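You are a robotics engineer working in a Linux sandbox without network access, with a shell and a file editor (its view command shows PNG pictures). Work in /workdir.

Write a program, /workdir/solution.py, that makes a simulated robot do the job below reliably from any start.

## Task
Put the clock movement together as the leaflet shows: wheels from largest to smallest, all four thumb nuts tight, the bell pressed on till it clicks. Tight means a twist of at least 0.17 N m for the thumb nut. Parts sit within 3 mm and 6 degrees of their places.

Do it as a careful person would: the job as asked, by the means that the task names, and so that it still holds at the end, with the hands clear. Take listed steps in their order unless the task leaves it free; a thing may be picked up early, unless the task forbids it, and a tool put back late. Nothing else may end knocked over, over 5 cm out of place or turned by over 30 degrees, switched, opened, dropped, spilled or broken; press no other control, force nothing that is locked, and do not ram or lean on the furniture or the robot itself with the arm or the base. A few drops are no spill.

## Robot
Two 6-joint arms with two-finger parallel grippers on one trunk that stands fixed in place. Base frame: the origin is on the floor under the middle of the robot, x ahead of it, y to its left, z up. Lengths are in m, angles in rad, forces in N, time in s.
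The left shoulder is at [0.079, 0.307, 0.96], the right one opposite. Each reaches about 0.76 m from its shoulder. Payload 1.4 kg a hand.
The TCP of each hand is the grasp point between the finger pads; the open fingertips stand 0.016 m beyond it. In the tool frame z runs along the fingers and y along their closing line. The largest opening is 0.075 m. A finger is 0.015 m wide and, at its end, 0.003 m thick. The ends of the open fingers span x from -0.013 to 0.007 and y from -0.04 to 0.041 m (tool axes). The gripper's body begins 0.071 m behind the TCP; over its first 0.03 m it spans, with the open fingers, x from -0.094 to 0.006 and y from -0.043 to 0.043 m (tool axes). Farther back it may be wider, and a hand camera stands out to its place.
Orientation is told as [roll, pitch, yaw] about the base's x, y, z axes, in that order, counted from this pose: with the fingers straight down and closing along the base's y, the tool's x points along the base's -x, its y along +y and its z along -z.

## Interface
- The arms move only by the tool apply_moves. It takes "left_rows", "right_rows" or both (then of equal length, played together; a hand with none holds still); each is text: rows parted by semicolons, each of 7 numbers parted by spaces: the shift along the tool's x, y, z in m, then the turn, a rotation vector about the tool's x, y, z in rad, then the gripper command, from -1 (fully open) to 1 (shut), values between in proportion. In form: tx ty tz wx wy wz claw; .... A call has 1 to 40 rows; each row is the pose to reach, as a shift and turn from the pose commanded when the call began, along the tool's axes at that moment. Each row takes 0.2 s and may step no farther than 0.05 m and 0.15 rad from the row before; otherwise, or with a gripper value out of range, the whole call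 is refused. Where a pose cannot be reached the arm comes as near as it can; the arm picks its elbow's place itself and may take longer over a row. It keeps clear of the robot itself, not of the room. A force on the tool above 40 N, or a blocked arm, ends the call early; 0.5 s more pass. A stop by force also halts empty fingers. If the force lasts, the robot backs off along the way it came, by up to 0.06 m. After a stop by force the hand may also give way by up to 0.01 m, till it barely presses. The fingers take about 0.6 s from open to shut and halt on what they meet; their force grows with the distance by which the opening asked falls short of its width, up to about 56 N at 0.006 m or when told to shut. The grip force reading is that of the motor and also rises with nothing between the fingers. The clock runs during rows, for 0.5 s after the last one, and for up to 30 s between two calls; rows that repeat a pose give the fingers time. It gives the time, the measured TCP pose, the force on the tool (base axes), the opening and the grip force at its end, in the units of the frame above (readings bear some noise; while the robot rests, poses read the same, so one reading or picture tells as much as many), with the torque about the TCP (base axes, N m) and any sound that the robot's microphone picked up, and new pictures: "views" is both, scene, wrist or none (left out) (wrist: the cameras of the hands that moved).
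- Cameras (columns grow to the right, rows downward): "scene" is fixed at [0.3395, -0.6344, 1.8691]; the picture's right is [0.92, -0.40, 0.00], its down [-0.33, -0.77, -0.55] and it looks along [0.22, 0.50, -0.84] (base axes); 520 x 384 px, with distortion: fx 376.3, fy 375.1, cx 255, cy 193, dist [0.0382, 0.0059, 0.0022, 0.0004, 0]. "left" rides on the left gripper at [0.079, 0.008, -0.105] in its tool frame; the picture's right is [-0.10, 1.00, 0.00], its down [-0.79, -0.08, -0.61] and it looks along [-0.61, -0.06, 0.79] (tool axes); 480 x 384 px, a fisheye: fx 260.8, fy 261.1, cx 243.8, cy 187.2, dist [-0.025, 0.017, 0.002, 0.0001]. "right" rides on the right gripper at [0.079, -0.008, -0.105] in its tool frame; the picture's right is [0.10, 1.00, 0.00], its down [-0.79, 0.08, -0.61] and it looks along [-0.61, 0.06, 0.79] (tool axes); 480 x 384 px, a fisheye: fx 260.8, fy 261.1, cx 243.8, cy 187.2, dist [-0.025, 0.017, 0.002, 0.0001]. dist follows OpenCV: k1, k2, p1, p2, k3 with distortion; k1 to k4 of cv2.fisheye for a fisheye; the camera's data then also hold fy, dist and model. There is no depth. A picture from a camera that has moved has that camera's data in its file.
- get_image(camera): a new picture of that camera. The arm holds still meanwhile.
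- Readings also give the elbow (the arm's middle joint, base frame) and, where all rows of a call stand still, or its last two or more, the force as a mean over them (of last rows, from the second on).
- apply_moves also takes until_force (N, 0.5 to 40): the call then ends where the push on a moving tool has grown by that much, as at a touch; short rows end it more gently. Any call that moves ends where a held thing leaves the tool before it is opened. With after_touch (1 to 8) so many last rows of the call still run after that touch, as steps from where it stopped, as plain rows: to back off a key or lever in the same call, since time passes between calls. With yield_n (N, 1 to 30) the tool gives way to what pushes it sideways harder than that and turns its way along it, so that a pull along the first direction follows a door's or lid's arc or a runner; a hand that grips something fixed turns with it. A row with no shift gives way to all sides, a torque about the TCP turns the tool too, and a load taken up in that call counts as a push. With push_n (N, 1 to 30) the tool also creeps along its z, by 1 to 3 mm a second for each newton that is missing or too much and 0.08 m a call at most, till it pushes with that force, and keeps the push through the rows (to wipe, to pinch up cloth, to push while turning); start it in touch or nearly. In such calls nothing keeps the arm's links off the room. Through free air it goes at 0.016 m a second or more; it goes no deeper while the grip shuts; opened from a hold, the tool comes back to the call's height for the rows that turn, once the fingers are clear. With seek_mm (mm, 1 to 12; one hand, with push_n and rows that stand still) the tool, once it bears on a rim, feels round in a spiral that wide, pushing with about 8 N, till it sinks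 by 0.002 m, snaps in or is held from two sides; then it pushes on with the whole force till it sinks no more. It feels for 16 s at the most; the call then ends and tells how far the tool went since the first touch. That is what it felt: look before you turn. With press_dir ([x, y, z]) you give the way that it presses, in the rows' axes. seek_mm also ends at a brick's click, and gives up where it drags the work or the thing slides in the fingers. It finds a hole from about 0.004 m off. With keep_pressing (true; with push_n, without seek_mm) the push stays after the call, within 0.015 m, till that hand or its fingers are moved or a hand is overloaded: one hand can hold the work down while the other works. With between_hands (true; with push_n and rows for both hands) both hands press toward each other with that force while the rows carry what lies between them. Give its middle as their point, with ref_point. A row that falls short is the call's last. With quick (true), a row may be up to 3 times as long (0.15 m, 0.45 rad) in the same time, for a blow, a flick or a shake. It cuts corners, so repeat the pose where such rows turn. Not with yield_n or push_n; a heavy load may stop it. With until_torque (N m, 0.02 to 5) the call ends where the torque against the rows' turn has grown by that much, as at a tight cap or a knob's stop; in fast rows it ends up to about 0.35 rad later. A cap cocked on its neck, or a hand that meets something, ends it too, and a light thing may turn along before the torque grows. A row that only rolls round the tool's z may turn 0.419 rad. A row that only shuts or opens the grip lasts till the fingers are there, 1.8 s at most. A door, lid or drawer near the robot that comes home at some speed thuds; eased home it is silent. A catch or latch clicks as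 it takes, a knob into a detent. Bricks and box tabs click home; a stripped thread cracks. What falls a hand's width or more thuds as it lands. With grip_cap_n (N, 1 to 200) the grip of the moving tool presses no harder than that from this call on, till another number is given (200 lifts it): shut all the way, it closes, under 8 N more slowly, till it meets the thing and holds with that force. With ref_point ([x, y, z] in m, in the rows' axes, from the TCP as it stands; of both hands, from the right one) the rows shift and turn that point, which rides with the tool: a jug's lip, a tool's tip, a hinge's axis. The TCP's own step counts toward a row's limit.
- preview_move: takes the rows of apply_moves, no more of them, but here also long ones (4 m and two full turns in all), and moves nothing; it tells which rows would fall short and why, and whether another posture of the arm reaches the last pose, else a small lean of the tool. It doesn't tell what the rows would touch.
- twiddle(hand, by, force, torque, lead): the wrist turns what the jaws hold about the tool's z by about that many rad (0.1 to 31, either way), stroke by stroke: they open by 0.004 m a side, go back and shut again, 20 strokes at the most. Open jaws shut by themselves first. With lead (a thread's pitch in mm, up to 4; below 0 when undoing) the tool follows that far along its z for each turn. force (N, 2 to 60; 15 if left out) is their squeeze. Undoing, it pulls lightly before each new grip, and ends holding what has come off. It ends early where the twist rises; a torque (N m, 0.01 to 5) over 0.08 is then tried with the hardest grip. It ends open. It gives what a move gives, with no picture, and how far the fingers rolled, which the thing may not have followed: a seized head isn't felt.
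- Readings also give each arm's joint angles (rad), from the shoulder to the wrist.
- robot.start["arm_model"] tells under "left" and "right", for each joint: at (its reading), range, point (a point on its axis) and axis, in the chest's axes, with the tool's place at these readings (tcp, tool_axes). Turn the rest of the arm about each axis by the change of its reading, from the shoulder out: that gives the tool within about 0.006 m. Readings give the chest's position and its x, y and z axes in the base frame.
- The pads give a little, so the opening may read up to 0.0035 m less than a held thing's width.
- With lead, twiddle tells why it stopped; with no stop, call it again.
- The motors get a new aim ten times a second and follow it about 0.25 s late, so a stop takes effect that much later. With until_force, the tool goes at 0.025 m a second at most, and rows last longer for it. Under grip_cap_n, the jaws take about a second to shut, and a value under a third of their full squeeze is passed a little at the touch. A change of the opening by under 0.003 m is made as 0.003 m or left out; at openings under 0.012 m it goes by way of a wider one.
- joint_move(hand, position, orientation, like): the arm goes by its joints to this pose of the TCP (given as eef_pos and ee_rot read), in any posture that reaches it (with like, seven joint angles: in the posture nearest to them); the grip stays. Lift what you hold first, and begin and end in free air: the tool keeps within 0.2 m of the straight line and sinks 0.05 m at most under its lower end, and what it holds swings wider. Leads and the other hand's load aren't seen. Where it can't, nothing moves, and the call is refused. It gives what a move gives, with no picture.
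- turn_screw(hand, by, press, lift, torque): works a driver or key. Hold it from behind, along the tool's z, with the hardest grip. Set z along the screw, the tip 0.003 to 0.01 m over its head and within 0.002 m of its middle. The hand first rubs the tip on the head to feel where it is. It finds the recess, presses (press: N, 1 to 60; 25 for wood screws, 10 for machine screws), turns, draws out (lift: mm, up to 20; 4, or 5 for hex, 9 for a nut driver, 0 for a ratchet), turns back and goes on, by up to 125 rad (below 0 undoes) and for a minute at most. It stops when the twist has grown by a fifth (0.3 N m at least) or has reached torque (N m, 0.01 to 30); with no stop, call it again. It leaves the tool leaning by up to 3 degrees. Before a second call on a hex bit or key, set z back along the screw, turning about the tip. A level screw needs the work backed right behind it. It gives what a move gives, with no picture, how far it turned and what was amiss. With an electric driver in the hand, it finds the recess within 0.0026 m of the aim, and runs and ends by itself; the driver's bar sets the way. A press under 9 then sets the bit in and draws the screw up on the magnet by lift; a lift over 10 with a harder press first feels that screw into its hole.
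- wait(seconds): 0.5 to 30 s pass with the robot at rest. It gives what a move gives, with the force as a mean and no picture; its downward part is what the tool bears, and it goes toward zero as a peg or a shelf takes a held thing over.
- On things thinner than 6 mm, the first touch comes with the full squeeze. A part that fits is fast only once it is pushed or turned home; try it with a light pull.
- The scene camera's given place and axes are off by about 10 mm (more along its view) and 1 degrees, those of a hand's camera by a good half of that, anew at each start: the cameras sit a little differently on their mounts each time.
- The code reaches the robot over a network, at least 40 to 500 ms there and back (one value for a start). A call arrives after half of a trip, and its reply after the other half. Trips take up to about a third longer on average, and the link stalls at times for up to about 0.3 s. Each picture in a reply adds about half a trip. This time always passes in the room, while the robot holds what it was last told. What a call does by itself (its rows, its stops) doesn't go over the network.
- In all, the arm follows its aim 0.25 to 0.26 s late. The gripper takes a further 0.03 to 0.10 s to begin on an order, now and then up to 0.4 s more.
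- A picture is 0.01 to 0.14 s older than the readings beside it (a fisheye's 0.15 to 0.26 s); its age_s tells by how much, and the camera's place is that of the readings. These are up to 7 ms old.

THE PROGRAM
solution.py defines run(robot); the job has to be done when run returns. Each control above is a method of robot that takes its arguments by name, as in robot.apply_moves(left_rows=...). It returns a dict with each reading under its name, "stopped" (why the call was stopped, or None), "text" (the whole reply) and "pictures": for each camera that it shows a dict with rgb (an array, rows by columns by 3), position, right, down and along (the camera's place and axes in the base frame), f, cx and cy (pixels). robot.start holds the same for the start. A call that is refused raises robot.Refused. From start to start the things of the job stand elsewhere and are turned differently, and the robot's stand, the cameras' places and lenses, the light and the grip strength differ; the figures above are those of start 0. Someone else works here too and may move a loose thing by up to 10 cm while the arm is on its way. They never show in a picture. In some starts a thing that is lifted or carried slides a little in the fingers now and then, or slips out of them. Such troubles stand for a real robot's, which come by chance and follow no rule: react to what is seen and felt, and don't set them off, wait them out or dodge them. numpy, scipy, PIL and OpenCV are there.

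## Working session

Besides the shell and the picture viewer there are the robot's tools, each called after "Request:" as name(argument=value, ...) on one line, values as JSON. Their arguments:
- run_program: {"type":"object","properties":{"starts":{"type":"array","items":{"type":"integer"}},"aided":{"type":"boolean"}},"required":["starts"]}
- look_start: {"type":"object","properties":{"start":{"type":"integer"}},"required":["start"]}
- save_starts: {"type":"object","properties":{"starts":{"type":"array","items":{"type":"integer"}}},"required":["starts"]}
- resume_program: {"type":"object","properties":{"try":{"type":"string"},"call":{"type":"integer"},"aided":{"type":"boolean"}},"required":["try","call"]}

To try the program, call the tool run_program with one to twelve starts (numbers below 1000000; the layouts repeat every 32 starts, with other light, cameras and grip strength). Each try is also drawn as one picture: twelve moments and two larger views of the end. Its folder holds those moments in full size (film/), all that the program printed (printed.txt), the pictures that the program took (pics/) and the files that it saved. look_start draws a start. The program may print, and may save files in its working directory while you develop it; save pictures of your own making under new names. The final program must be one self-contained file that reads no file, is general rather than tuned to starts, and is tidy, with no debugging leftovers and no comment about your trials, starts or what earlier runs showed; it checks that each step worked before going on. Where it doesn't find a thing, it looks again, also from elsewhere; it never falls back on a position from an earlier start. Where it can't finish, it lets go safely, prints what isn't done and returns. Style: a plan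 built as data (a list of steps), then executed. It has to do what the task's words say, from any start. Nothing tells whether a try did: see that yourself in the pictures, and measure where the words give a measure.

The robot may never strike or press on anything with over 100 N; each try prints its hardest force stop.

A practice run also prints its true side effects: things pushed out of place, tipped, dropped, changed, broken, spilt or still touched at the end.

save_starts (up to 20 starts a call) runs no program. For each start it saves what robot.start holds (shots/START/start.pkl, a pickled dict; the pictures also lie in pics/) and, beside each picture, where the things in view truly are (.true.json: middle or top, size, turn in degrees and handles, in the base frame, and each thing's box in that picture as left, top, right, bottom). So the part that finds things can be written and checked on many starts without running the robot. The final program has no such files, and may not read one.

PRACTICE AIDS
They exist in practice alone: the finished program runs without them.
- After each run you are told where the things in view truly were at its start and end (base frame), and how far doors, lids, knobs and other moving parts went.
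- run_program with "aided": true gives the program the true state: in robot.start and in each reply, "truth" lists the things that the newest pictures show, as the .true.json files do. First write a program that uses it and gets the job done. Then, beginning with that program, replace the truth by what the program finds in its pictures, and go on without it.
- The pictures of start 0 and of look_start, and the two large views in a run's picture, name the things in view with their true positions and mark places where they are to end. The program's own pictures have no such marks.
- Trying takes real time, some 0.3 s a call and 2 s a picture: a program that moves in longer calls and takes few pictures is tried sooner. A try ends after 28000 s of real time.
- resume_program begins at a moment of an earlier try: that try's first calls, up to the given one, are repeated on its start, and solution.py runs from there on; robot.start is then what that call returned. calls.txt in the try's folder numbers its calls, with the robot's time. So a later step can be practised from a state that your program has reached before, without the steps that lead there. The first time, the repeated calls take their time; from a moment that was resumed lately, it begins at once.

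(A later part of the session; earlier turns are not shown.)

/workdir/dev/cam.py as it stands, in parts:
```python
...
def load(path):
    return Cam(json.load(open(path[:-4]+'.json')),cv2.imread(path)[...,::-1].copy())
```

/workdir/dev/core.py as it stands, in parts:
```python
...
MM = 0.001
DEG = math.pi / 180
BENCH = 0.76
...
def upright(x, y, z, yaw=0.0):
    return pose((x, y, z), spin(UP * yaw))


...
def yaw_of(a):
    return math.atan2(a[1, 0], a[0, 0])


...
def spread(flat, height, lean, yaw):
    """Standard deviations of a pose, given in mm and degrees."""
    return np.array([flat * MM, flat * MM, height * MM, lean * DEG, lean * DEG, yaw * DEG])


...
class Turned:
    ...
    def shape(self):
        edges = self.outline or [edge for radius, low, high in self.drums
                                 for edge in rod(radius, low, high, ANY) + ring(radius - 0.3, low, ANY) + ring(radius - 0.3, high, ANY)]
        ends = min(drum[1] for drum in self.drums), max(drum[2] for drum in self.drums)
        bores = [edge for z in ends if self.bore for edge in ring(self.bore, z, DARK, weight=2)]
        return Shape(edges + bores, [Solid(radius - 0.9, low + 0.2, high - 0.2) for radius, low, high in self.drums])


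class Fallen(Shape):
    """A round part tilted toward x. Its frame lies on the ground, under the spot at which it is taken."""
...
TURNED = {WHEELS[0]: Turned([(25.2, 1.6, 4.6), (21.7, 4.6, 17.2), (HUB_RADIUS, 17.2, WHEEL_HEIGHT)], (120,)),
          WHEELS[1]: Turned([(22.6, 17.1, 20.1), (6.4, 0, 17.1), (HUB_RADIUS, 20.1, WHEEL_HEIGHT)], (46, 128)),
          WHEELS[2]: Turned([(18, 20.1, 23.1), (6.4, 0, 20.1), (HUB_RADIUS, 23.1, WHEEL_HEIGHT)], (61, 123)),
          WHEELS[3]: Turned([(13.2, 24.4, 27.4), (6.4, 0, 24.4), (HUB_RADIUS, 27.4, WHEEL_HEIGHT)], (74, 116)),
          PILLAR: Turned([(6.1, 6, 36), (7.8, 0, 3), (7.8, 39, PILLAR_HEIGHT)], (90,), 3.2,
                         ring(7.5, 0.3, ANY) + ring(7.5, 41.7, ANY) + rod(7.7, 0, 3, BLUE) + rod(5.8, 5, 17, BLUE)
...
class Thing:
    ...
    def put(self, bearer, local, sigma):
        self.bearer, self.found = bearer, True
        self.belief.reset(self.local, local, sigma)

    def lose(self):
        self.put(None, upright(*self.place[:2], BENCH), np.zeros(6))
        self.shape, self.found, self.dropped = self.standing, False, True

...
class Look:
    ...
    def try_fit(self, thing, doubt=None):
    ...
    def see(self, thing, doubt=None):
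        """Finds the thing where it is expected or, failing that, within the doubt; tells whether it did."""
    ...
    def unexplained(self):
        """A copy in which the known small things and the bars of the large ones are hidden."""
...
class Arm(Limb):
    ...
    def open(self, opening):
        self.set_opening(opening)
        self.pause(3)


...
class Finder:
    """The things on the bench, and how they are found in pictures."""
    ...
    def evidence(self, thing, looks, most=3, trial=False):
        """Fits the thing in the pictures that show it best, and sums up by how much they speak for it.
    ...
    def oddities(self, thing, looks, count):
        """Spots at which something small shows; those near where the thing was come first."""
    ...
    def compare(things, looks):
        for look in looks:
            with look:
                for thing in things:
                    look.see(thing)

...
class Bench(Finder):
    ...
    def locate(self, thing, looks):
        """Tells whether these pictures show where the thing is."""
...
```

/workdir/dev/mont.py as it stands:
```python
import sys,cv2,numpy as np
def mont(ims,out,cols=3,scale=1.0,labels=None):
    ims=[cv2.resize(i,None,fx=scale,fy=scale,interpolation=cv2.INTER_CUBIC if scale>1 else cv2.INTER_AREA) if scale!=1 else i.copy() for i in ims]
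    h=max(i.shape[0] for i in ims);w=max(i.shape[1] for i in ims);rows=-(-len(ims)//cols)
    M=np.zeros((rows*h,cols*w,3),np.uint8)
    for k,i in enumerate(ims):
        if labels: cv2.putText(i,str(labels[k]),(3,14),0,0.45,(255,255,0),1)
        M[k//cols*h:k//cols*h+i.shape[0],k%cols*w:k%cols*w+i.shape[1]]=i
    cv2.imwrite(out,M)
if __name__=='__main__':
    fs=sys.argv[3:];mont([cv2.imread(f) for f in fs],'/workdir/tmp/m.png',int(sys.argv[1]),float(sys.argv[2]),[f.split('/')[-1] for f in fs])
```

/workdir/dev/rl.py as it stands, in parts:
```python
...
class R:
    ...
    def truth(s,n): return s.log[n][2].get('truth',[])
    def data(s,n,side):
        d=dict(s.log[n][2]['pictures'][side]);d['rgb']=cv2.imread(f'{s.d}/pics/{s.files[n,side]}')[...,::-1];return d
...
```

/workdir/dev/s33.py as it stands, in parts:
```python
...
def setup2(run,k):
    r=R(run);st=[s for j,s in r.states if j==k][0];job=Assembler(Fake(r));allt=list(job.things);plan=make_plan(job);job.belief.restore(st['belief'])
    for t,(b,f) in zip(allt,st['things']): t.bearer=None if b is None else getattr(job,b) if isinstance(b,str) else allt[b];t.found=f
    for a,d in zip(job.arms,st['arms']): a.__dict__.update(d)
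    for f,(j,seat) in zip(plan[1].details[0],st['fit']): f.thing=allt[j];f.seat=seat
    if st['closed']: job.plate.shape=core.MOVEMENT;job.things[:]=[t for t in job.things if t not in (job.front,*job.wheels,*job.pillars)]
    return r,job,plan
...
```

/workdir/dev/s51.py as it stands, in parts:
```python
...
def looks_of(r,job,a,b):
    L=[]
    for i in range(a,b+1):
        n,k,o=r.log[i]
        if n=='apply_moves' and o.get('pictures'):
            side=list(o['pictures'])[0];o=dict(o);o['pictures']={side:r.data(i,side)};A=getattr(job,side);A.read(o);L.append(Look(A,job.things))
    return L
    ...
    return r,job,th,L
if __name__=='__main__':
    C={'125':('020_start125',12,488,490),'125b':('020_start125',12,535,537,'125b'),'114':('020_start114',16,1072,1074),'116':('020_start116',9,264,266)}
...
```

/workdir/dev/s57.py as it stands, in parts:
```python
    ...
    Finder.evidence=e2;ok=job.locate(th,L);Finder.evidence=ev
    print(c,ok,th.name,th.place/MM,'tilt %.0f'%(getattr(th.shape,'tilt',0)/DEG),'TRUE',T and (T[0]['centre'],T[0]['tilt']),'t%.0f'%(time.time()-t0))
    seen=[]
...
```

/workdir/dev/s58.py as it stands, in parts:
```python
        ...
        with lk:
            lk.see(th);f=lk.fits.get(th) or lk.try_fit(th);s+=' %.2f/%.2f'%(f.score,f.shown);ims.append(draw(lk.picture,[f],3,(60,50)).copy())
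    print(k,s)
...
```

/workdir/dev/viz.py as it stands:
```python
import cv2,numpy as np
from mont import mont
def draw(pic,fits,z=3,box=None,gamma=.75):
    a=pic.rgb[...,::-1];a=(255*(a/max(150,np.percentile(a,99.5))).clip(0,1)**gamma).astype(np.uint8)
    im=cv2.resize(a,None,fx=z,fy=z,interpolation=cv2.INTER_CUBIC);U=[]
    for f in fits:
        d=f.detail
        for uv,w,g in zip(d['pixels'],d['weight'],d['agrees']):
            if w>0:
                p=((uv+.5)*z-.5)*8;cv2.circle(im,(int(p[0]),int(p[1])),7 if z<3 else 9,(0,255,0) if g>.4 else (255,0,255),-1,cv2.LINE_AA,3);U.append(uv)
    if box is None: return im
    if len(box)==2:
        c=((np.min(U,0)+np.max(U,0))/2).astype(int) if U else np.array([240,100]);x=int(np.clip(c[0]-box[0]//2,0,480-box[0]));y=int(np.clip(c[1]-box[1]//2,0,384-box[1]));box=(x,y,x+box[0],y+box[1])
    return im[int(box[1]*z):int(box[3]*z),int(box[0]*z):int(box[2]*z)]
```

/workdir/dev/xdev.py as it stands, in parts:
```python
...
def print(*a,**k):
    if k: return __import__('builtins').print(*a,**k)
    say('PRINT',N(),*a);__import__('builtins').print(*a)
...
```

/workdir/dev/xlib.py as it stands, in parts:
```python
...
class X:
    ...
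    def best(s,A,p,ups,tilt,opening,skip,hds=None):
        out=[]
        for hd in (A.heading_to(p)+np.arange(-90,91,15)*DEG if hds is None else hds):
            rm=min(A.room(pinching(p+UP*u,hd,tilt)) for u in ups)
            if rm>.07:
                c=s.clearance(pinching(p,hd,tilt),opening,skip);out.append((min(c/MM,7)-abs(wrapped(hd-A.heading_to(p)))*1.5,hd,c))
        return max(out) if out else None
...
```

View /workdir/tmp/m.png

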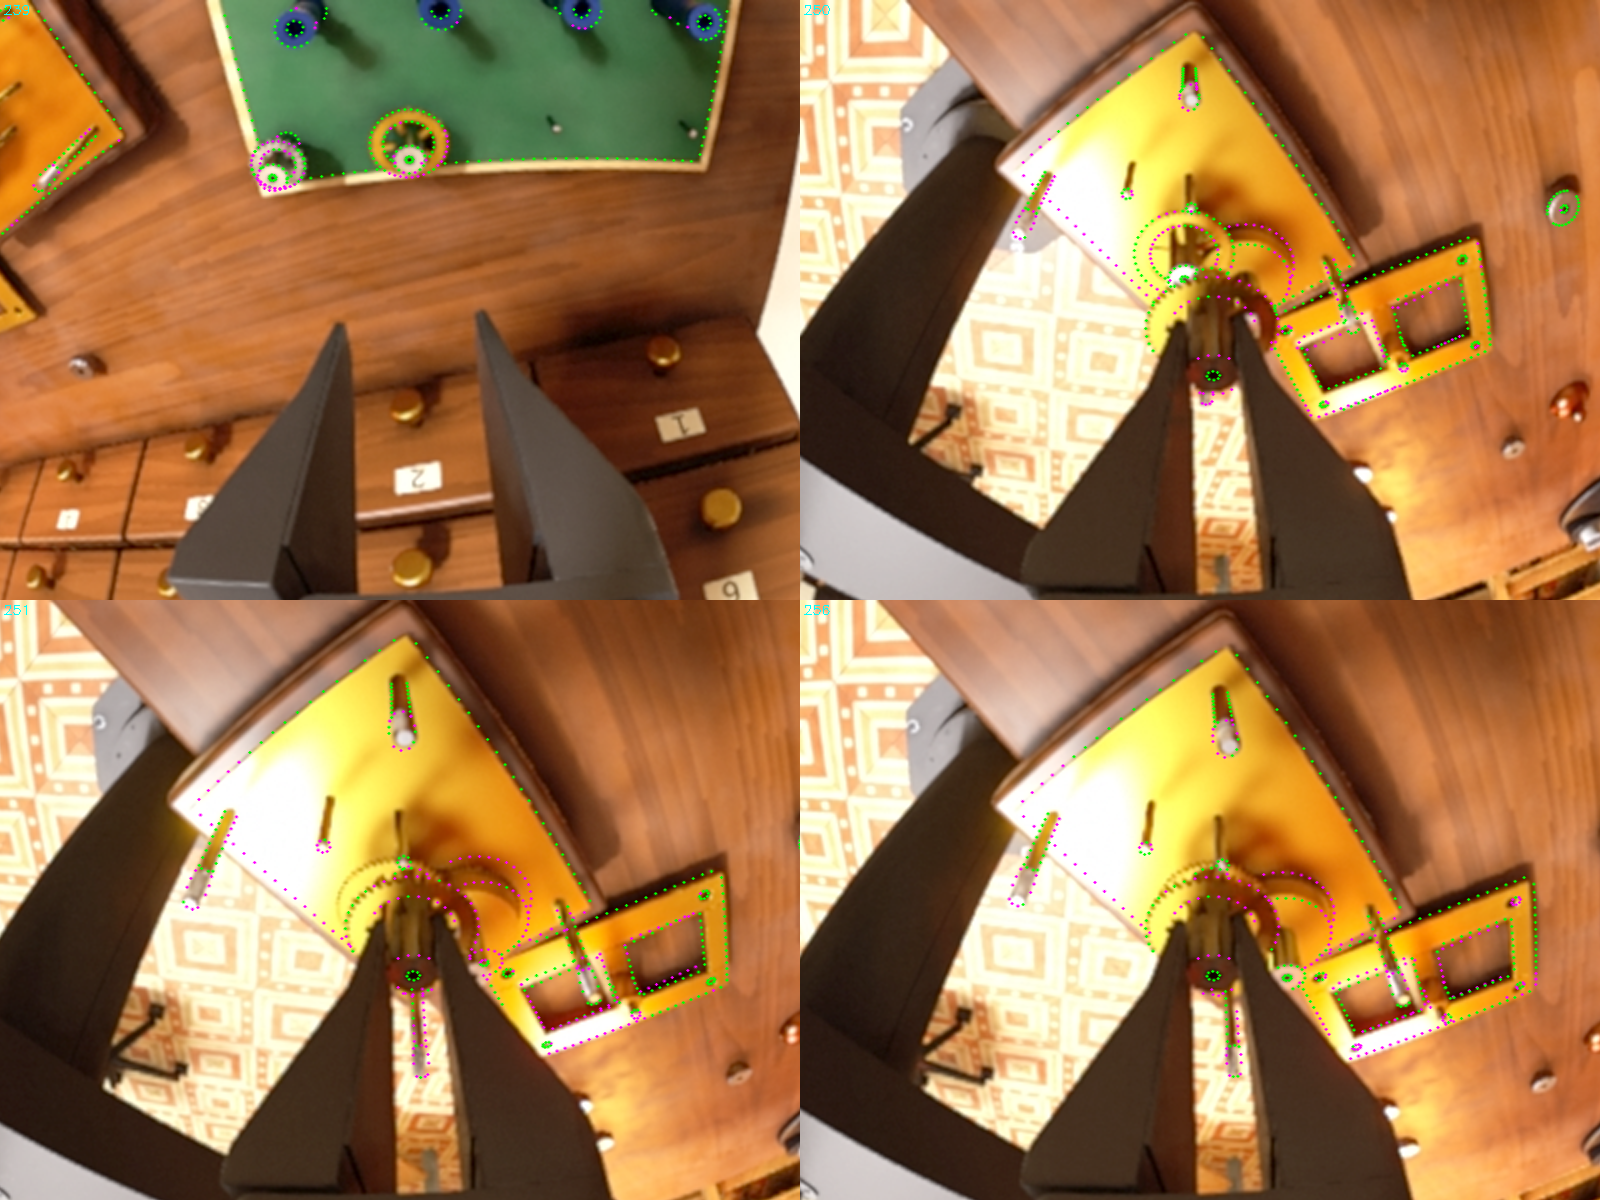

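```bash
cd /workdir/runs; echo == 155; grep -vE "stock|look " 023_start155/log.txt | cut -c1-170 | awk '/STEP 3 /{p=1} /STEP 7 /{p=0} /STEP 8 /{p=1} /STEP 12 /{p=0} !p' | head -90
```

```text
== 155
STEP 0 0 t0 real0 find the parts
STEP 1 20 t52 real357 bring the back plate within reach
  slideplan 20 [9.  inf 7.2 6.6] 72 333333333333332222222 [617.3 -56.8 -93.1] ([0.614, -0.059, 0.803], -93.0)
   centre 30 [-0.  -0.2  0.7]
  slideplan 31 [2.5 2.5 2.5 0. ] 65 3333333333333322222222 [618.2 -57.3 -93.2] ([0.614, -0.059, 0.803], -93.0)
  pulled 37 True right t20 take20 give0 c3.0 [5.6 9.  0.2] F [ 5.7  7.5 -2.7] 0
  slideplan 37 [2.5 2.5 2.5 0. ] 66 003333333333222222222 [599.6 -80.7 -88.7] ([0.592, -0.08, 0.803], -88.0)
  slideplan 40 [4.5 4.6 2.8 2.5] 68 003333333332222222 [599.3 -80.5 -88.8] ([0.592, -0.08, 0.803], -88.0)
   centre 49 [ 0.4 -1.1 -1.7]
  slideplan 50 [0.  2.5 2.5 2.5] 64 003333333333222222 [599.  -81.1 -88.8] ([0.592, -0.08, 0.803], -88.0)
  pulled 58 True right t41 take-25 give0 c12.3 [ 0.6  9.8 -2.7] F [ 5.6  5.  -1.3] 0
  slideplan 58 [0.  2.5 2.5 2.5] 92 3003333333 [599.7 -92.1 -96.2] ([0.592, -0.089, 0.803], -96.0)
  slideplan 61 [4.3 4.8 2.8 2.5] 92 033332222 [599.5 -90.2 -96.5] ([0.593, -0.089, 0.803], -96.0)
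   centre 70 [1.2 0.2 1.4]
  slideplan 71 [0.  2.5 2.5 2.5] 87 03333333 [600.3 -90.5 -97.2] ([0.593, -0.089, 0.803], -96.0)
PRINT 75 Trouble with "bring the back plate within reach": the back plate is not where it was
  LOOKFOR 79 back plate
  FOUND 82 est [602.  -91.9 759.8] tilt 0 yaw -95 true [596. -91. 803.] tilt 0
  slideplan 82 [8.5 8.6 6.8 6.5] 95 303333333 [602.  -91.9 -94.5] ([0.596, -0.091, 0.803], -94.0)
   centre 86 [1.1 0.  0.9]
  slideplan 87 [2.5 2.5 2.5 0. ] 88 303332222 [602.4 -92.4 -94.4] ([0.596, -0.091, 0.803], -94.0)
  pulled 89 True right t17 take17 give0 c2.5 [15.2  1.6  0.7] F [ 6.4  1.9 -0.2] 0
  slideplan 89 [2.5 2.5 2.5 0. ] 87 30333333 [603.  -91.9 -94.3] ([0.596, -0.091, 0.803], -94.0)
  pulled 91 True right t17 take17 give0 c2.5 [12.1  6.5  0.7] F [7.3 2.1 0.4] 0
  slideplan 91 [2.5 2.5 2.5 0. ] 87 30333333 [602.6 -92.3 -94.5] ([0.595, -0.091, 0.803], -94.0)
  pulled 93 True right t17 take17 give0 c2.5 [8.1 6.2 0.8] F [ 8.   3.8 -1.2] 0
  slideplan 93 [2.5 2.5 2.5 0. ] 88 03332222 [599.2 -93.8 -95.4] ([0.592, -0.093, 0.803], -95.0)
  slideplan 96 [4.2 4.3 2.8 inf] 90 03332222 [599.1 -93.6 -95.8] ([0.592, -0.093, 0.803], -95.0)
   centre 107 [0.4 1.1 1.6]
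  slideplan 108 [0.  2.5 2.5 2.5] 86 03332222 [598.7 -94.  -95.7] ([0.592, -0.093, 0.803], -95.0)
  pulled 112 True right t44 take-26 give0 c15.0 [-7.8  7.1 -0.1] F [-8.6 -0.7  1.7] 0
  slideplan 112 [0.  2.5 2.5 2.5] 85 03333333 [600.6 -96.6 -95.2] ([0.593, -0.093, 0.803], -94.0)
  pulled 113 False right t44 take-26 give0 c15.0 [-10.1   9.    0.1] F [-5.1  0.8  2.9] 0
  slideplan 117 [inf 4.3 2.8 inf] 96 20303322222 [600.  -94.7 -94.4] ([0.593, -0.093, 0.803], -94.0)
   centre 124 [-0.5  0.3 -1.3]
  slideplan 125 [2.5 2.5 0.  2.5] 87 03333333 [600.  -94.7 -94.8] ([0.593, -0.093, 0.803], -94.0)
  slideplan 128 [inf 4.3 inf inf] 150  [600.  -94.7 -94.9] ([0.593, -0.093, 0.803], -94.0)
STEP 2 128 t359 real917 share out the pillars and the nuts
STEP 7 311 t755 real1634 put pillar 1 on its stud
  PICK 311 pillar right t44 take39 give24 c13.8 [437.    4.9 769.5]
   centre 315 [ 0.6  0.2 -0.6]
  picked 318 open 14.4 pinch [-1.6  0.2 11.4] true [ -77. -180.   37.] tilt 2 yaw -90.0 est [ -77.7 -177.8   38.8]
   aim 322 [0.5 0.3 0. ]
   SINK 327 -2.6 F [-0.5  0.6  1.4]
PRINT 332 Trouble with "put pillar 1 on its stud": the right arm does not follow its aim
  SETDOWN 335 [577.3  26.3 760. ]
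   SINK 343 0.4 F [-3.1 -2.3  2. ]
  PICK 346 pillar right t44 take22 give24 c14.1 [579.5  28.5 759.9]
PRINT 351 Trouble with "put pillar 1 on its stud": the pillar is not where it was
  LOOKFOR 355 pillar
  FOUND 359 est [578.4  28.3 760.1] tilt 0 yaw -107 true [568.  28. 781.] tilt 0
  PICK 359 pillar right t44 take22 give24 c14.1 [578.4  28.3 760.1]
   centre 373 [-1.1  0.2 -1.3]
  picked 376 open 14.4 pinch [-3.1  0.2 10.7] true [-111.  -44.   12.] tilt 4 yaw -104.0 est [-112.3  -41.8   11.8]
   aim 383 [0.1 0.7 0. ]
   SINK 387 -2.0 F [ 0.6 -0.8  1.4]
   aim 403 [-1.3  0.2  0. ]
   SINK 409 -2.4 F [-4.5 -2.2  2.3]
PRINT 417 Trouble with "put pillar 1 on its stud": the right arm does not follow its aim
  SETDOWN 420 [577.7  26.4 760. ]
   SINK 428 -0.9 F [-1.6 -1.7  2.2]
  PICK 431 pillar right t44 take22 give24 c14.1 [578.4  26.9 759.8]
   centre 441 [0.8 0.2 0.1]
  picked 444 open 14.4 pinch [-1.1  0.3  9.9] true [-108.  -44.   14.] tilt 4 yaw -103.0 est [-110.   -41.9   14.8]
   aim 459 [-0.9 -0.6  0. ]
   SINK 466 -3.1 F [-2.3 -0.5  2.7]
PRINT 473 Trouble with "put pillar 1 on its stud": the right arm does not follow its aim
  SETDOWN 476 [592.8  26.3 760. ]
   SINK 483 -1.0 F [-0.3  0.   0.9]
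  PICK 486 pillar right t44 take12 give24 c14.3 [592.1  26.3 759.8]
   centre 505 [-1.3 -0.5 -1.8]
  picked 508 open 14.6 pinch [-3.8  0.1 11.3] true [-108.  -29.   17.] tilt 3 yaw -83.0 est [-110.   -24.7   15.6]
   aim 516 [0.5 0.5 0. ]
   SINK 523 -11.8 F [-1.6 -0.5  0.3]
  over 524 [-1.2  3.7 45.1] seat [-60.   39.4  31. ] true [-60.  40.  78.] tilt 1 yaw -70.0 est [-61.2  43.1  76.1]
  lowered 528 [-1.3  6.3 -0.9] F [-5.2 -2.9  0. ] open 14.6 true [-60.  40.  32.] tilt 1 yaw -70.0 est [-61.3  45.7  30.1]
  MOUNTED 531 [0. 0. 0.] true [-60.  41.  31.] tilt 0 yaw -72.0 est [-60.   39.4  31. ]
STEP 12 740 t1627 real3286 screw thumb nut 1 tight
  PICK 740 thumb nut right t44 take-19 give24 c37.4 [ 600.1 -294.2  759.6]
   centre 766 [ 0.  -1.4 -1.1]
  picked 769 open 23.8 pinch [-6.5 -0.1  5.9] true [202.   3.  21.] tilt 3 yaw 112.0 est [204.    3.4  27.4]
  !! 770 apply_moves stopped in row 5 (right hand): the held thing left the tool; the commanded pose is now the measured one None
PRINT 770 Trouble with "screw thumb nut 1 tight": the right arm was stopped (stopped in row 5 (right hand): the held thing left the tool; the commanded pose is now the me
  LOOKFOR 774 thumb nut
  fallen? 777 3 True est [ 575.1 -329.4  760.5] tilt 180 yaw -1
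  FOUND 777 est [ 575.1 -329.4  760.5] tilt 180 yaw -1 true [ 570. -328.  767.] tilt 180
  ROLL 777 est [ 575.1 -329.4  760.5] tilt 180 yaw -1 true [ 570. -328.  767.] tilt 180
  PICK 777 thumb nut right t35 take-3 give-114 c137.4 [ 575.1 -329.4  760.5]
   centre 795 [1.6 0.4 0.8]
  picked 798 open 22.8 pinch [-0.1 -0.1 12.1] true [236. -19.  22.] tilt 177 yaw -152.0 est [235.9 -16.8  22.3]
```

```bash
cd /workdir/runs; echo == 139; grep -vE "stock|look |stroke|centre|aim |SINK" 023_start139/log.txt | cut -c1-170 | awk '/STEP 10 /{p=1} /STEP 11 /{p=0} /STEP 12 /{p=1} /STEP 13 /{p=0} /STEP 15 /{p=1} p' | head -50;  echo == 138; grep -vE "stock|look |stroke|centre|aim |SINK" 023_start138/log.txt | cut -c1-170 | awk '/STEP 7 /{p=1} p' | head -12
```

```text
== 139
STEP 10 295 t717 real1591 put pillar 4 on its stud
  PICK 295 pillar left t8 take-21 give-57 c1.2 [399.2 168.9 767.5]
  !! 301 apply_moves stopped in row 5 (left hand): the held thing left the tool; the commanded pose is now the measured one None
PRINT 301 Trouble with "put pillar 4 on its stud": the left arm was stopped (stopped in row 5 (left hand): the held thing left the tool; the commanded pose is now the mea
  LOOKFOR 305 pillar
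  FOUND 308 est [397.8 169.4 767.6] tilt 0 yaw -114 true [405. 176. 789.] tilt 0
  PICK 308 pillar left t8 take-21 give-57 c1.2 [397.8 169.4 767.6]
  picked 315 open 14.1 pinch [ 0.  -0.1 12.1] true [ 21. 201.  40.] tilt 3 yaw -123.0 est [ 24.4 201.3  38. ]
  over 349 [-0.3 -1.  46.8] seat [-60.  -39.4  31. ] true [-60. -39.  77.] tilt 2 yaw -162.0 est [-60.3 -40.4  77.8]
  lowered 353 [ 1.8 -3.8 -1.4] F [ 1.  -2.   4.6] open 13.8 true [-59. -40.  31.] tilt 2 yaw -164.0 est [-58.2 -43.2  29.6]
  MOUNTED 356 [ 0.2 -0.9  1.6] true [-59. -40.  31.] tilt 0 yaw -164.0 est [-59.8 -40.3  32.6]
STEP 12 395 t942 real1991 screw thumb nut 1 tight
  PICK 395 thumb nut right t35 take15 give60 c4.9 [ 553.1 -169.4  759.9]
  picked 402 open 23.7 pinch [-0.7 -0.  13.2] true [ 188. -140.   20.] tilt 3 yaw 57.0 est [ 180.7 -149.5   23.4]
  SETDOWN 402 [312.8 141.6 760. ]
  PICK 413 thumb nut left t8 take-31 give-38 c3.0 [314.3 146.2 760.2]
  !! 422 apply_moves stopped in row 5 (left hand): the held thing left the tool; the commanded pose is now the measured one None
PRINT 422 Trouble with "screw thumb nut 1 tight": the left arm was stopped (stopped in row 5 (left hand): the held thing left the tool; the commanded pose is now the meas
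  LOOKFOR 426 thumb nut
  fallen? 429 3 True est [310.1 149.5 760.9] tilt 0 yaw 0
  FOUND 429 est [310.1 149.5 760.9] tilt 0 yaw 0 true [318. 153. 767.] tilt 0
  PICK 429 thumb nut left t8 take-31 give-38 c3.0 [310.1 149.5 760.9]
  picked 436 open 23.7 pinch [-1.2 -0.2 12.3] true [-64. 178.  36.] tilt 2 yaw 101.0 est [-66.2 178.   37.3]
  over 473 [-1.3  1.3 -0.1] seat [60.  39.4 82. ] true [60. 40. 82.] tilt 0 yaw 94.0 est [58.7 40.7 81.9]
  lowered 475 [-1.3  1.3 -0. ] F [ 2.  -1.5  1.2] open 23.7 true [60. 40. 82.] tilt 0 yaw 94.0 est [58.7 40.7 82. ]
  MOUNTED 478 [-0.3  0.6 -1. ] true [60. 40. 82.] tilt 0 yaw 94.0 est [59.7 40.  81. ]
  RUN 478 left t8 take32 give-108 c5.5
  !! 557 apply_moves stopped in row 11 (left hand): the torque grew by the amount asked; the commanded pose is now the measured one None
  ran 560 5.96 turns idle [ 4.  2.  4.  3.  9.  5.  6.  3.  7.  4. -2.  4.  8.  6.  4.] true [60. 40. 76.] tilt 0 yaw -131.0 est [58.9 40.3 75.8]
  TIGHT 593 idle 0.04 true [60. 40. 76.] tilt 0 yaw 159.0 est [58.9 40.3 75.5] ([0.372, -0.022, 0.803], -1.0)
STEP 15 871 t2406 real5127 screw thumb nut 4 tight
  PICK 871 thumb nut right t8 take-31 give44 c3.0 [ 300.9 -444.4  760. ]
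  picked 879 open 22.4 pinch [-2.   0.  12.7] true [ -58. -413.   40.] tilt 2 yaw -100.0 est [ -59.2 -413.6   41.1]
  !! 880 apply_moves stopped in row 5 (right hand): the held thing left the tool; the commanded pose is now the measured one thud
PRINT 880 Trouble with "screw thumb nut 4 tight": the right arm was stopped (stopped in row 5 (right hand): the held thing left the tool; the commanded pose is now the me
  !! 881 apply_moves None thud, thud
  LOOKFOR 884 thumb nut
  fallen? 887 3 False est [ 316.  -412.8  760. ] tilt 0 yaw 0
  fallen? 901 15 False est [ 316.  -412.8  760. ] tilt 0 yaw 0
  fallen? 915 27 True est [284.9 -74.6 760. ] tilt 90 yaw 86
  FOUND 915 est [284.9 -74.6 760. ] tilt 90 yaw 86 true [313.  19. 843.] tilt 0
  ROLL 915 est [284.9 -74.6 760. ] tilt 90 yaw 86 true [313.  19. 843.] tilt 0
PRINT 915 Trouble with "screw thumb nut 4 tight": no hand can take the fallen thumb nut
  ROLL 919 est [284.9 -74.6 760. ] tilt 90 yaw 86 true [313.  19. 843.] tilt 0
PRINT 919 Trouble with "screw thumb nut 4 tight": no hand can take the fallen thumb nut
  ROLL 923 est [284.9 -74.6 760. ] tilt 90 yaw 86 true [313.  19. 843.] tilt 0
PRINT 923 Trouble with "screw thumb nut 4 tight": no hand can take the fallen thumb nut
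  ROLL 927 est [284.9 -74.6 760. ] tilt 90 yaw 86 true [313.  19. 843.] tilt 0
PRINT 927 Trouble with "screw thumb nut 4 tight": no hand can take the fallen thumb nut
  ROLL 931 est [284.9 -74.6 760. ] tilt 90 yaw 86 true [313.  19. 843.] tilt 0
== 138
STEP 7 311 t805 real1664 put pillar 1 on its stud
  PICK 311 pillar left t17 take-17 give-25 c2.5 [487.7 167.9 768.4]
  !! 324 apply_moves stopped in row 5 (left hand): the held thing left the tool; the commanded pose is now the measured one None
PRINT 324 Trouble with "put pillar 1 on its stud": the left arm was stopped (stopped in row 5 (left hand): the held thing left the tool; the commanded pose is now the mea
  LOOKFOR 328 pillar
  fallen? 331 3 False est [485.  169.8 760. ] tilt 0 yaw 0
  fallen? 344 15 False est [485.  169.8 760. ] tilt 0 yaw 0
  fallen? 358 27 False est [485.  169.8 760. ] tilt 0 yaw 0
  fallen? 372 39 False est [485.  169.8 760. ] tilt 0 yaw 0
PRINT 372 Trouble with "put pillar 1 on its stud": the pillar was not found
  LOOKFOR 376 pillar
  fallen? 380 3 False est [485.  169.8 760. ] tilt 0 yaw 0
```

```bash
cd /workdir/runs; grep -vE "stock|look " 023_start155/log.txt | cut -c1-170 | awk '/PICK 777/{p=1} p' | head -44; cd ../dev; cat > s63.py <<'E'
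from rl import *
import sys
ims=[];r=R('023_start138')
for n in (329,330,331): ims.append(r.data(n,'left')['rgb'][:290,40:440,::-1])
print([t for t in r.truth(330) if 'pillar' in t['name']][-1])
r=R('023_start155')
ns=[n for n in range(len(r.log)) if r.log[n][2].get('pictures')]
for n in map(int,sys.argv[1:]):
    n=min(m for m in ns if m>=n);s=list(r.log[n][2]['pictures'])[0];ims.append(r.data(n,s)['rgb'][:290,40:440,::-1])
mont([np.ascontiguousarray(i) for i in ims],'../tmp/m.png',3,1.25)
E
python s63.py 870 940 1000
```

```text
  PICK 777 thumb nut right t35 take-3 give-114 c137.4 [ 575.1 -329.4  760.5]
   centre 795 [1.6 0.4 0.8]
  picked 798 open 22.8 pinch [-0.1 -0.1 12.1] true [236. -19.  22.] tilt 177 yaw -152.0 est [235.9 -16.8  22.3]
  SETDOWN 798 [ 427.6 -466.1  760. ]
   SINK 810 -4.0 F [-1.1  1.7  5.8]
  rolled 813 est [ 427.2 -463.9  760. ] tilt 108 yaw 63 true [ 419. -471.  772.] tilt 90
  LOOKFOR 813 thumb nut
  fallen? 816 3 False est [ 427.2 -463.9  760. ] tilt 0 yaw 0
  fallen? 830 15 False est [ 427.2 -463.9  760. ] tilt 0 yaw 0
  fallen? 844 27 False est [ 427.2 -463.9  760. ] tilt 0 yaw 0
  fallen? 858 39 False est [ 427.2 -463.9  760. ] tilt 0 yaw 0
PRINT 858 Trouble with "screw thumb nut 1 tight": the thumb nut was not found
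  LOOKFOR 862 thumb nut
  fallen? 865 3 False est [ 427.2 -463.9  760. ] tilt 0 yaw 0
  fallen? 879 15 False est [ 427.2 -463.9  760. ] tilt 0 yaw 0
  FOUND 879 est [340.4 149.5 760. ] tilt 0 yaw 0 true [ 487. -179.  767.] tilt 0
  PICK 879 thumb nut right t44 take58 give24 c36.5 [340.4 149.5 760. ]
PRINT 882 Trouble with "screw thumb nut 1 tight": the thumb nut is not where it was
  LOOKFOR 886 thumb nut
  fallen? 890 3 False est [339.7 149.9 760. ] tilt 0 yaw 0
  fallen? 903 15 False est [339.7 149.9 760. ] tilt 0 yaw 0
  fallen? 917 27 False est [339.7 149.9 760. ] tilt 0 yaw 0
  fallen? 931 39 False est [339.7 149.9 760. ] tilt 0 yaw 0
PRINT 931 Trouble with "screw thumb nut 1 tight": the thumb nut was not found
  LOOKFOR 935 thumb nut
  fallen? 939 3 False est [339.7 149.9 760. ] tilt 0 yaw 0
  FOUND 939 est [294.3 163.  760. ] tilt 0 yaw 0 true [ 487. -179.  767.] tilt 0
  PICK 939 thumb nut right t44 take63 give24 c36.5 [294.3 163.  760. ]
PRINT 946 Trouble with "screw thumb nut 1 tight": the thumb nut is not where it was
  LOOKFOR 950 thumb nut
  fallen? 954 3 False est [294.2 163.3 760. ] tilt 0 yaw 0
  FOUND 967 est [631.5 -36.2 842.5] tilt 0 yaw -95 true [ 487. -179.  767.] tilt 0
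  PICK 967 thumb nut right t44 take25 give24 c34.5 [631.5 -36.2 842.5]
   centre 1000 [-0.9 -0.3 -1.9]
PRINT 1001 Trouble with "screw thumb nut 1 tight": the fingers did not close on the thumb nut as they should
STEP 17 1001 t2513 real4523 take the hands clear
PRINT 1006 Not done: screw thumb nut 1 tight; screw thumb nut 2 tight; screw thumb nut 3 tight; screw thumb nut 4 tight; press the bell on
END 1006 t2525 real4533
{'name': 'blued pillar', 'centre': [0.458, 0.18, 0.773], 'size': [0.016, 0.016, 0.042], 'yaw': -114.0, 'tilt': 107, 'foot_top_z': [0.758, 0.789]}
```

View /workdir/tmp/m.png

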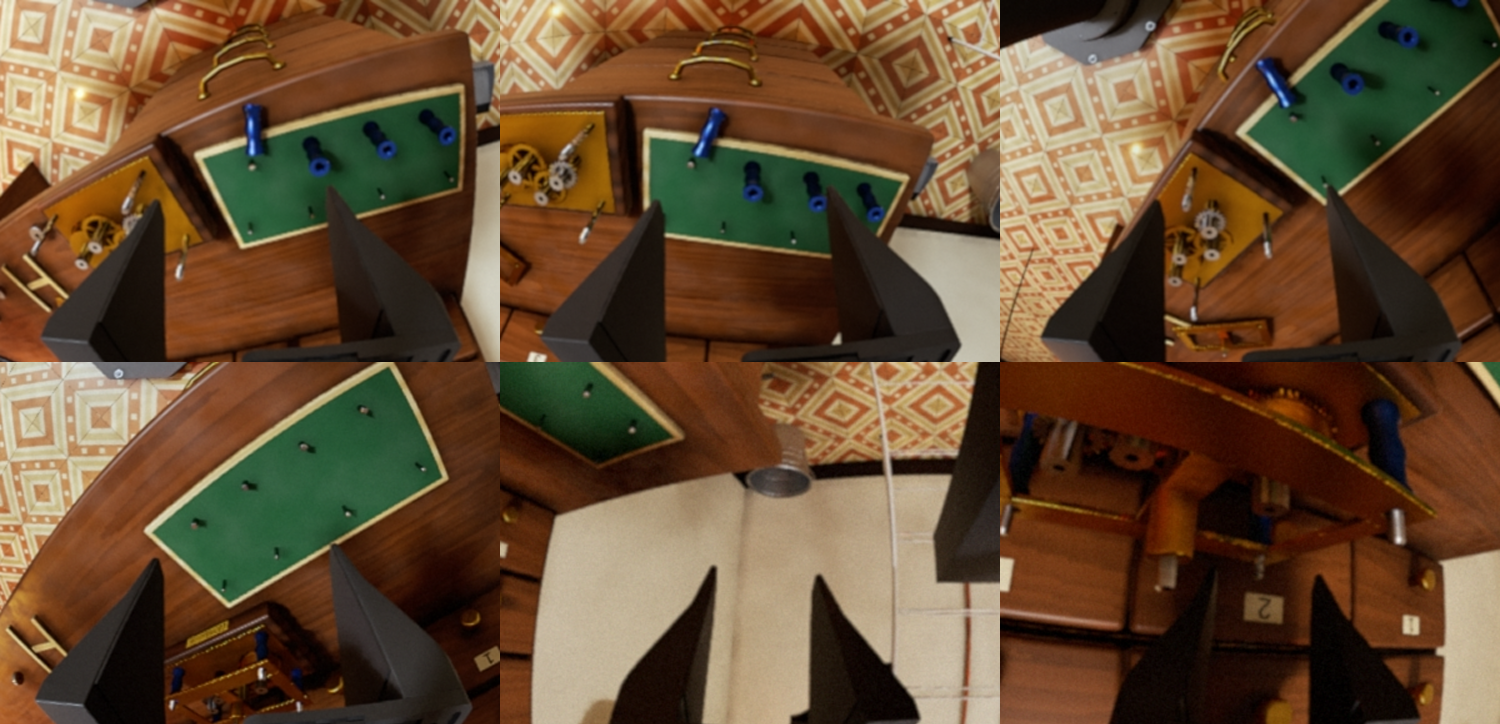

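```bash
cd /workdir/dev; cat > s64.py <<'E'
from s51 import *
def prep3(run,k,a,b):
    r,job,plan=setup2(run,k);th=plan[k].details[0].thing;th.pins[job.plate]=plan[k].details[0].seat
    return r,job,th,looks_of(r,job,a,b)
def show(run,k,a,b,at,tilts,search=True):
    r,job,th,L=prep3(run,k,a,b);th.put(None,upright(*at,BENCH),spread(1,1,1,1));th.lose();t0=time.time()
    if search:
        ev=Finder.evidence;E=[]
        def e2(s,t,looks,most=3,trial=False):
            v=ev(s,t,looks,most,trial)
            if t is th and not trial: E.append((v,t.place/MM,getattr(t.shape,'tilt',None),yaw_of(t.pose)))
            return v
        Finder.evidence=e2;ok=job.locate(th,L);Finder.evidence=ev
        print(run,ok,th.name,th.place/MM,'tilt %.0f'%(getattr(th.shape,'tilt',0)/DEG),'t%.0f'%(time.time()-t0));seen=[]
        for v,p,t,y in sorted(E,key=lambda e:-e[0]):
            if len(seen)<3 and all(np.linalg.norm(p-q)>8 or t!=u for q,u in seen): seen.append((p,t));print('   %.2f'%v,p,None if t is None else round(t/DEG),round(y/DEG))
        return []
    job.compare([o for o in job.things if o is not job.chest],L);best=[];U=[l.unexplained() for l in L]
    print('odd',[(o[:2]/MM).round() for o in job.oddities(th,U,6)])
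    for t in tilts:
        th.shape=Fallen(TURNED[th.standing],t*DEG)
        for yaw in range(0,360,20):
            th.put(None,upright(*at,BENCH,yaw*DEG),spread(7,2,3,9));best.append((job.evidence(th,L,3,True),yaw,th.shape,th.pose))
    _,yaw,th.shape,p=max(best,key=lambda b:b[0]);th.put(None,p,spread(7,2,3,9));ims=[]
    for lk in L:
        with lk:
            lk.see(th);f=lk.fits.get(th) or lk.try_fit(th);print(' %.2f/%.2f'%(f.score,f.shown),end='');ims.append(draw(lk.picture,[f],5,(64,64)).copy())
    print(th.place/MM,yaw,th.shape.tilt/DEG);return ims
C={'155':('023_start155',12,814,816,(.427,-.464),(90,)),'138':('023_start138',7,329,331,(.458,.183),(73,90))}
if __name__=='__main__':
    ims=[i for c in C.values() for i in show(*c,search=False)];mont(ims,'../tmp/m.png',3)
E
python s64.py
```

```text
odd [array([ 426., -472.]), array([ 446., -474.]), array([ 422., -452.]), array([ 442., -454.]), array([ 434., -492.]), array([ 406., -470.])]
 0.43/0.57 0.47/0.55 0.52/0.55[ 428.8 -470.5  758.7] 160 90.0
odd [array([437., 190.]), array([487., 172.]), array([433.,  96.]), array([435., 116.]), array([547.,  96.]), array([441., 170.])]
 0.54/0.58 0.49/0.58 0.44/0.51[456.3 182.3 760. ] 320 73.0
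```

View /workdir/tmp/m.png

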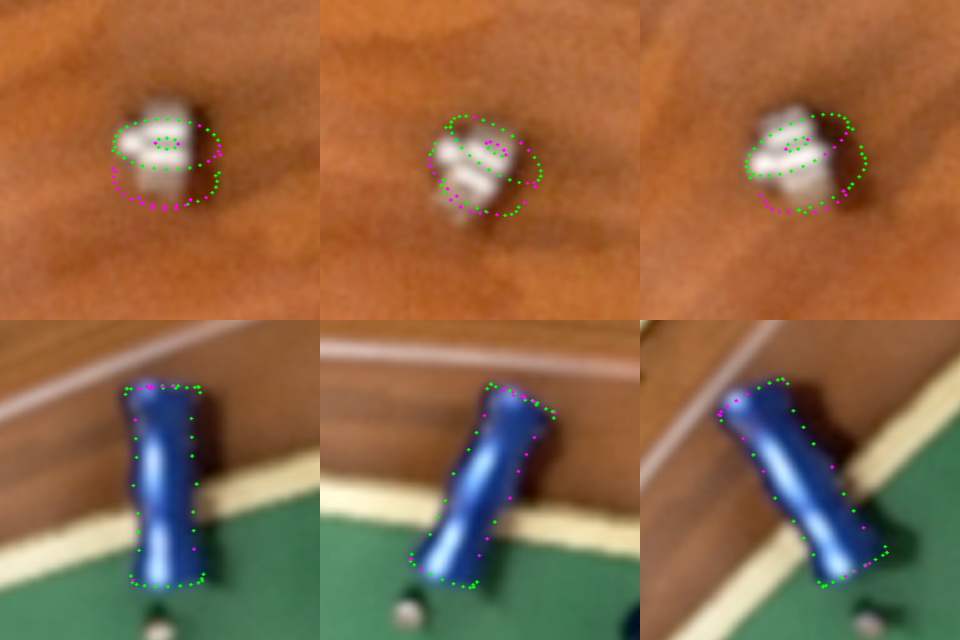

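```bash
cd /workdir/runs; echo == 156; grep -vE "stock|look |stroke" 023_start156/log.txt | cut -c1-190 | awk '/STEP 12 /{p=1} /STEP 14 /{p=0} p' | head -64; echo == 133;  grep -vE "stock|look " 023_start133/log.txt | cut -c1-190 | awk '/STEP 13 /{p=1} /STEP 14 /{p=0} p' | grep -B6 -A3 PRINT | head -30; for d in 023_*; do python - $d <<'E'
import pickle,sys
L=pickle.load(open('/workdir/runs/'+sys.argv[1]+'/log.pkl','rb'))
x=[(i,k,c[2][k]) for i,c in enumerate(L) for k in c[2] if 'leant' in k]
if x: print(sys.argv[1],len(x),str(x[:3])[:300])
E
done
```

```text
== 156
STEP 12 643 t1543 real3106 screw thumb nut 1 tight
  PICK 643 thumb nut right t32 take19 give-2 c4.1 [ 635.7 -101.8  759.9]
   centre 650 [-0.8  0.2  0.2]
  picked 653 open 22.0 pinch [-2.1 -0.1 11.7] true [-125. -180.   16.] tilt 4 yaw -4.0 est [-125.8 -175.4   15.5]
  SETDOWN 653 [ 516.5 -313.3  760. ]
   SINK 660 -0.6 F [-3.1 -0.6  3.9]
  PICK 663 thumb nut right t11 take-2 give30 c4.1 [ 516.4 -313.9  760.1]
PRINT 683 Trouble with "screw thumb nut 1 tight": the fingers did not get round the thumb nut
  PICK 687 thumb nut right t11 take-2 give30 c4.1 [ 514.3 -313.   760.3]
PRINT 700 Trouble with "screw thumb nut 1 tight": the fingers did not get round the thumb nut
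  PICK 704 thumb nut right t11 take-1 give30 c4.1 [ 532.1 -308.9  760.8]
PRINT 732 Trouble with "screw thumb nut 1 tight": the thumb nut is not where it was
  LOOKFOR 736 thumb nut
  FOUND 739 est [ 516.  -311.3  761.1] tilt 0 yaw -21 true [ 516. -320.  767.] tilt 0
  PICK 739 thumb nut right t11 take-1 give30 c4.1 [ 516.  -311.3  761.1]
   centre 744 [ 0.4 -1.4 -1.7]
  picked 747 open 22.1 pinch [-0.8  0.3  8.6] true [-324.  -47.   27.] tilt 3 yaw -25.0 est [-323.2  -38.4   28.1]
   aim 765 [-1.6 -1.9  0. ]
   SINK 771 -2.1 F [-3.3 -1.9  3.5]
   aim 789 [-4.2 -3.5  0. ]
   SINK 794 -0.4 F [-1.7 -0.8  2.8]
   aim 797 [-0.1 -0.2  0. ]
   SINK 803 -0.9 F [-1.2 -0.9  2.4]
   aim 806 [0.5 0.1 0. ]
   SINK 811 -0.5 F [-2.  -0.8  2.3]
   aim 819 [-0.2 -0.2  0. ]
   SINK 823 -0.9 F [-1.  -1.6  3.1]
   aim 841 [-2.4 -1.7  0. ]
   SINK 846 -0.4 F [-0.6  0.   3.2]
   aim 854 [ 0.4 -0.3  0. ]
   SINK 858 -6.0 F [-3.5 -1.4 -0.8]
  over 859 [-0.8 -3.3 -0.9] seat [-60.  -39.4  82. ] true [-60. -40.  82.] tilt 0 yaw 7.0 est [-60.8 -42.7  81.1]
  lowered 861 [-1.1 -2.5  0. ] F [3.7 2.1 1.7] open 22.1 true [-60. -40.  82.] tilt 0 yaw 7.0 est [-61.1 -41.9  82. ]
  MOUNTED 864 [0. 0. 0.] true [-60. -40.  82.] tilt 0 yaw 7.0 est [-60.  -39.4  82. ]
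  RUN 864 right t11 take100 give-40 c5.9
   centre 867 [0.8 0.6 0.6]
   centre 873 [-0.1  0.  -0.7]
   centre 876 [ 0.8 -0.   1.7]
   centre 879 [-0.1  0.6  0.3]
   centre 882 [ 0.9 -1.4  0.8]
   centre 892 [ 1.1  1.4 -1.6]
   centre 895 [-0.7  0.2  0.1]
   centre 898 [-0.1 -0.2 -0.1]
   centre 901 [ 0.  -0.2 -0.9]
   centre 904 [1.2 0.6 0.5]
   centre 907 [ 0.9  0.1 -1.2]
   centre 910 [0.6 0.3 0.1]
   centre 913 [ 0.  -0.3  0.8]
   centre 916 [-0.8  0.9 -0.3]
   centre 919 [1.5 0.2 2. ]
   centre 922 [-1.1  0.4 -1.5]
  !! 924 apply_moves stopped in row 20 (right hand): the torque grew by the amount asked; the commanded pose is now the measured one None
  ran 927 6.13 turns idle [3. 3. 6. 3. 5. 7. 6. 7. 4. 4. 7. 9. 8. 3. 8.] true [-60. -40.  76.] tilt 0 yaw 118.0 est [-60.  -39.4  76. ]
   centre 930 [1.6 0.8 1. ]
   centre 938 [-0.7 -0.2 -0.6]
  TIGHT 945 idle 0.06 true [-60. -40.  76.] tilt 0 yaw -9.0 est [-60.  -39.4  76. ] ([0.437, 0.0, 0.803], 94.0)
STEP 13 946 t2292 real4553 screw thumb nut 2 tight
  PICK 946 thumb nut right t11 take-7 give44 c0.4 [ 570.6 -358.2  760.4]
   centre 955 [-0.2  0.3 -0.5]
  picked 958 open 23.6 pinch [-1.2  0.1 10.7] true [-371. -101.   32.] tilt 2 yaw 120.0 est [-370.   -97.1   32.1]
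  SETDOWN 958 [426.3  58.  760. ]
PRINT 961 Trouble with "screw thumb nut 2 tight": the right arm does not follow its aim
  SETDOWN 964 [441.2  43.1 760. ]
PRINT 967 Trouble with "screw thumb nut 2 tight": the right arm does not follow its aim
== 133
STEP 13 620 t1552 real3480 screw thumb nut 2 tight
  PICK 620 thumb nut right t11 take43 give35 c4.1 [300.5 -72.5 760.7]
PRINT 628 Trouble with "screw thumb nut 2 tight": the fingers did not get round the thumb nut
  PICK 632 thumb nut right t11 take43 give35 c4.1 [300.8 -72.3 760.7]
  !! 662 apply_moves stopped in row 7 (right hand): the arm was blocked (hand on something outside); the commanded pose is now the measured one None
PRINT 662 Trouble with "screw thumb nut 2 tight": the right arm was stopped (stopped in row 7 (right hand): the arm was blocked (hand on something outside); the commanded pose is now the mea
  PICK 666 thumb nut left t11 take-58 give-48 c4.1 [296.8 -74.6 760.7]
   centre 671 [-0.5  0.7 -0.6]
  picked 674 open 23.5 pinch [-2.5 -0.2 11. ] true [ -14. -102.   27.] tilt 3 yaw 44.0 est [ -13.5 -101.1   26.7]
```

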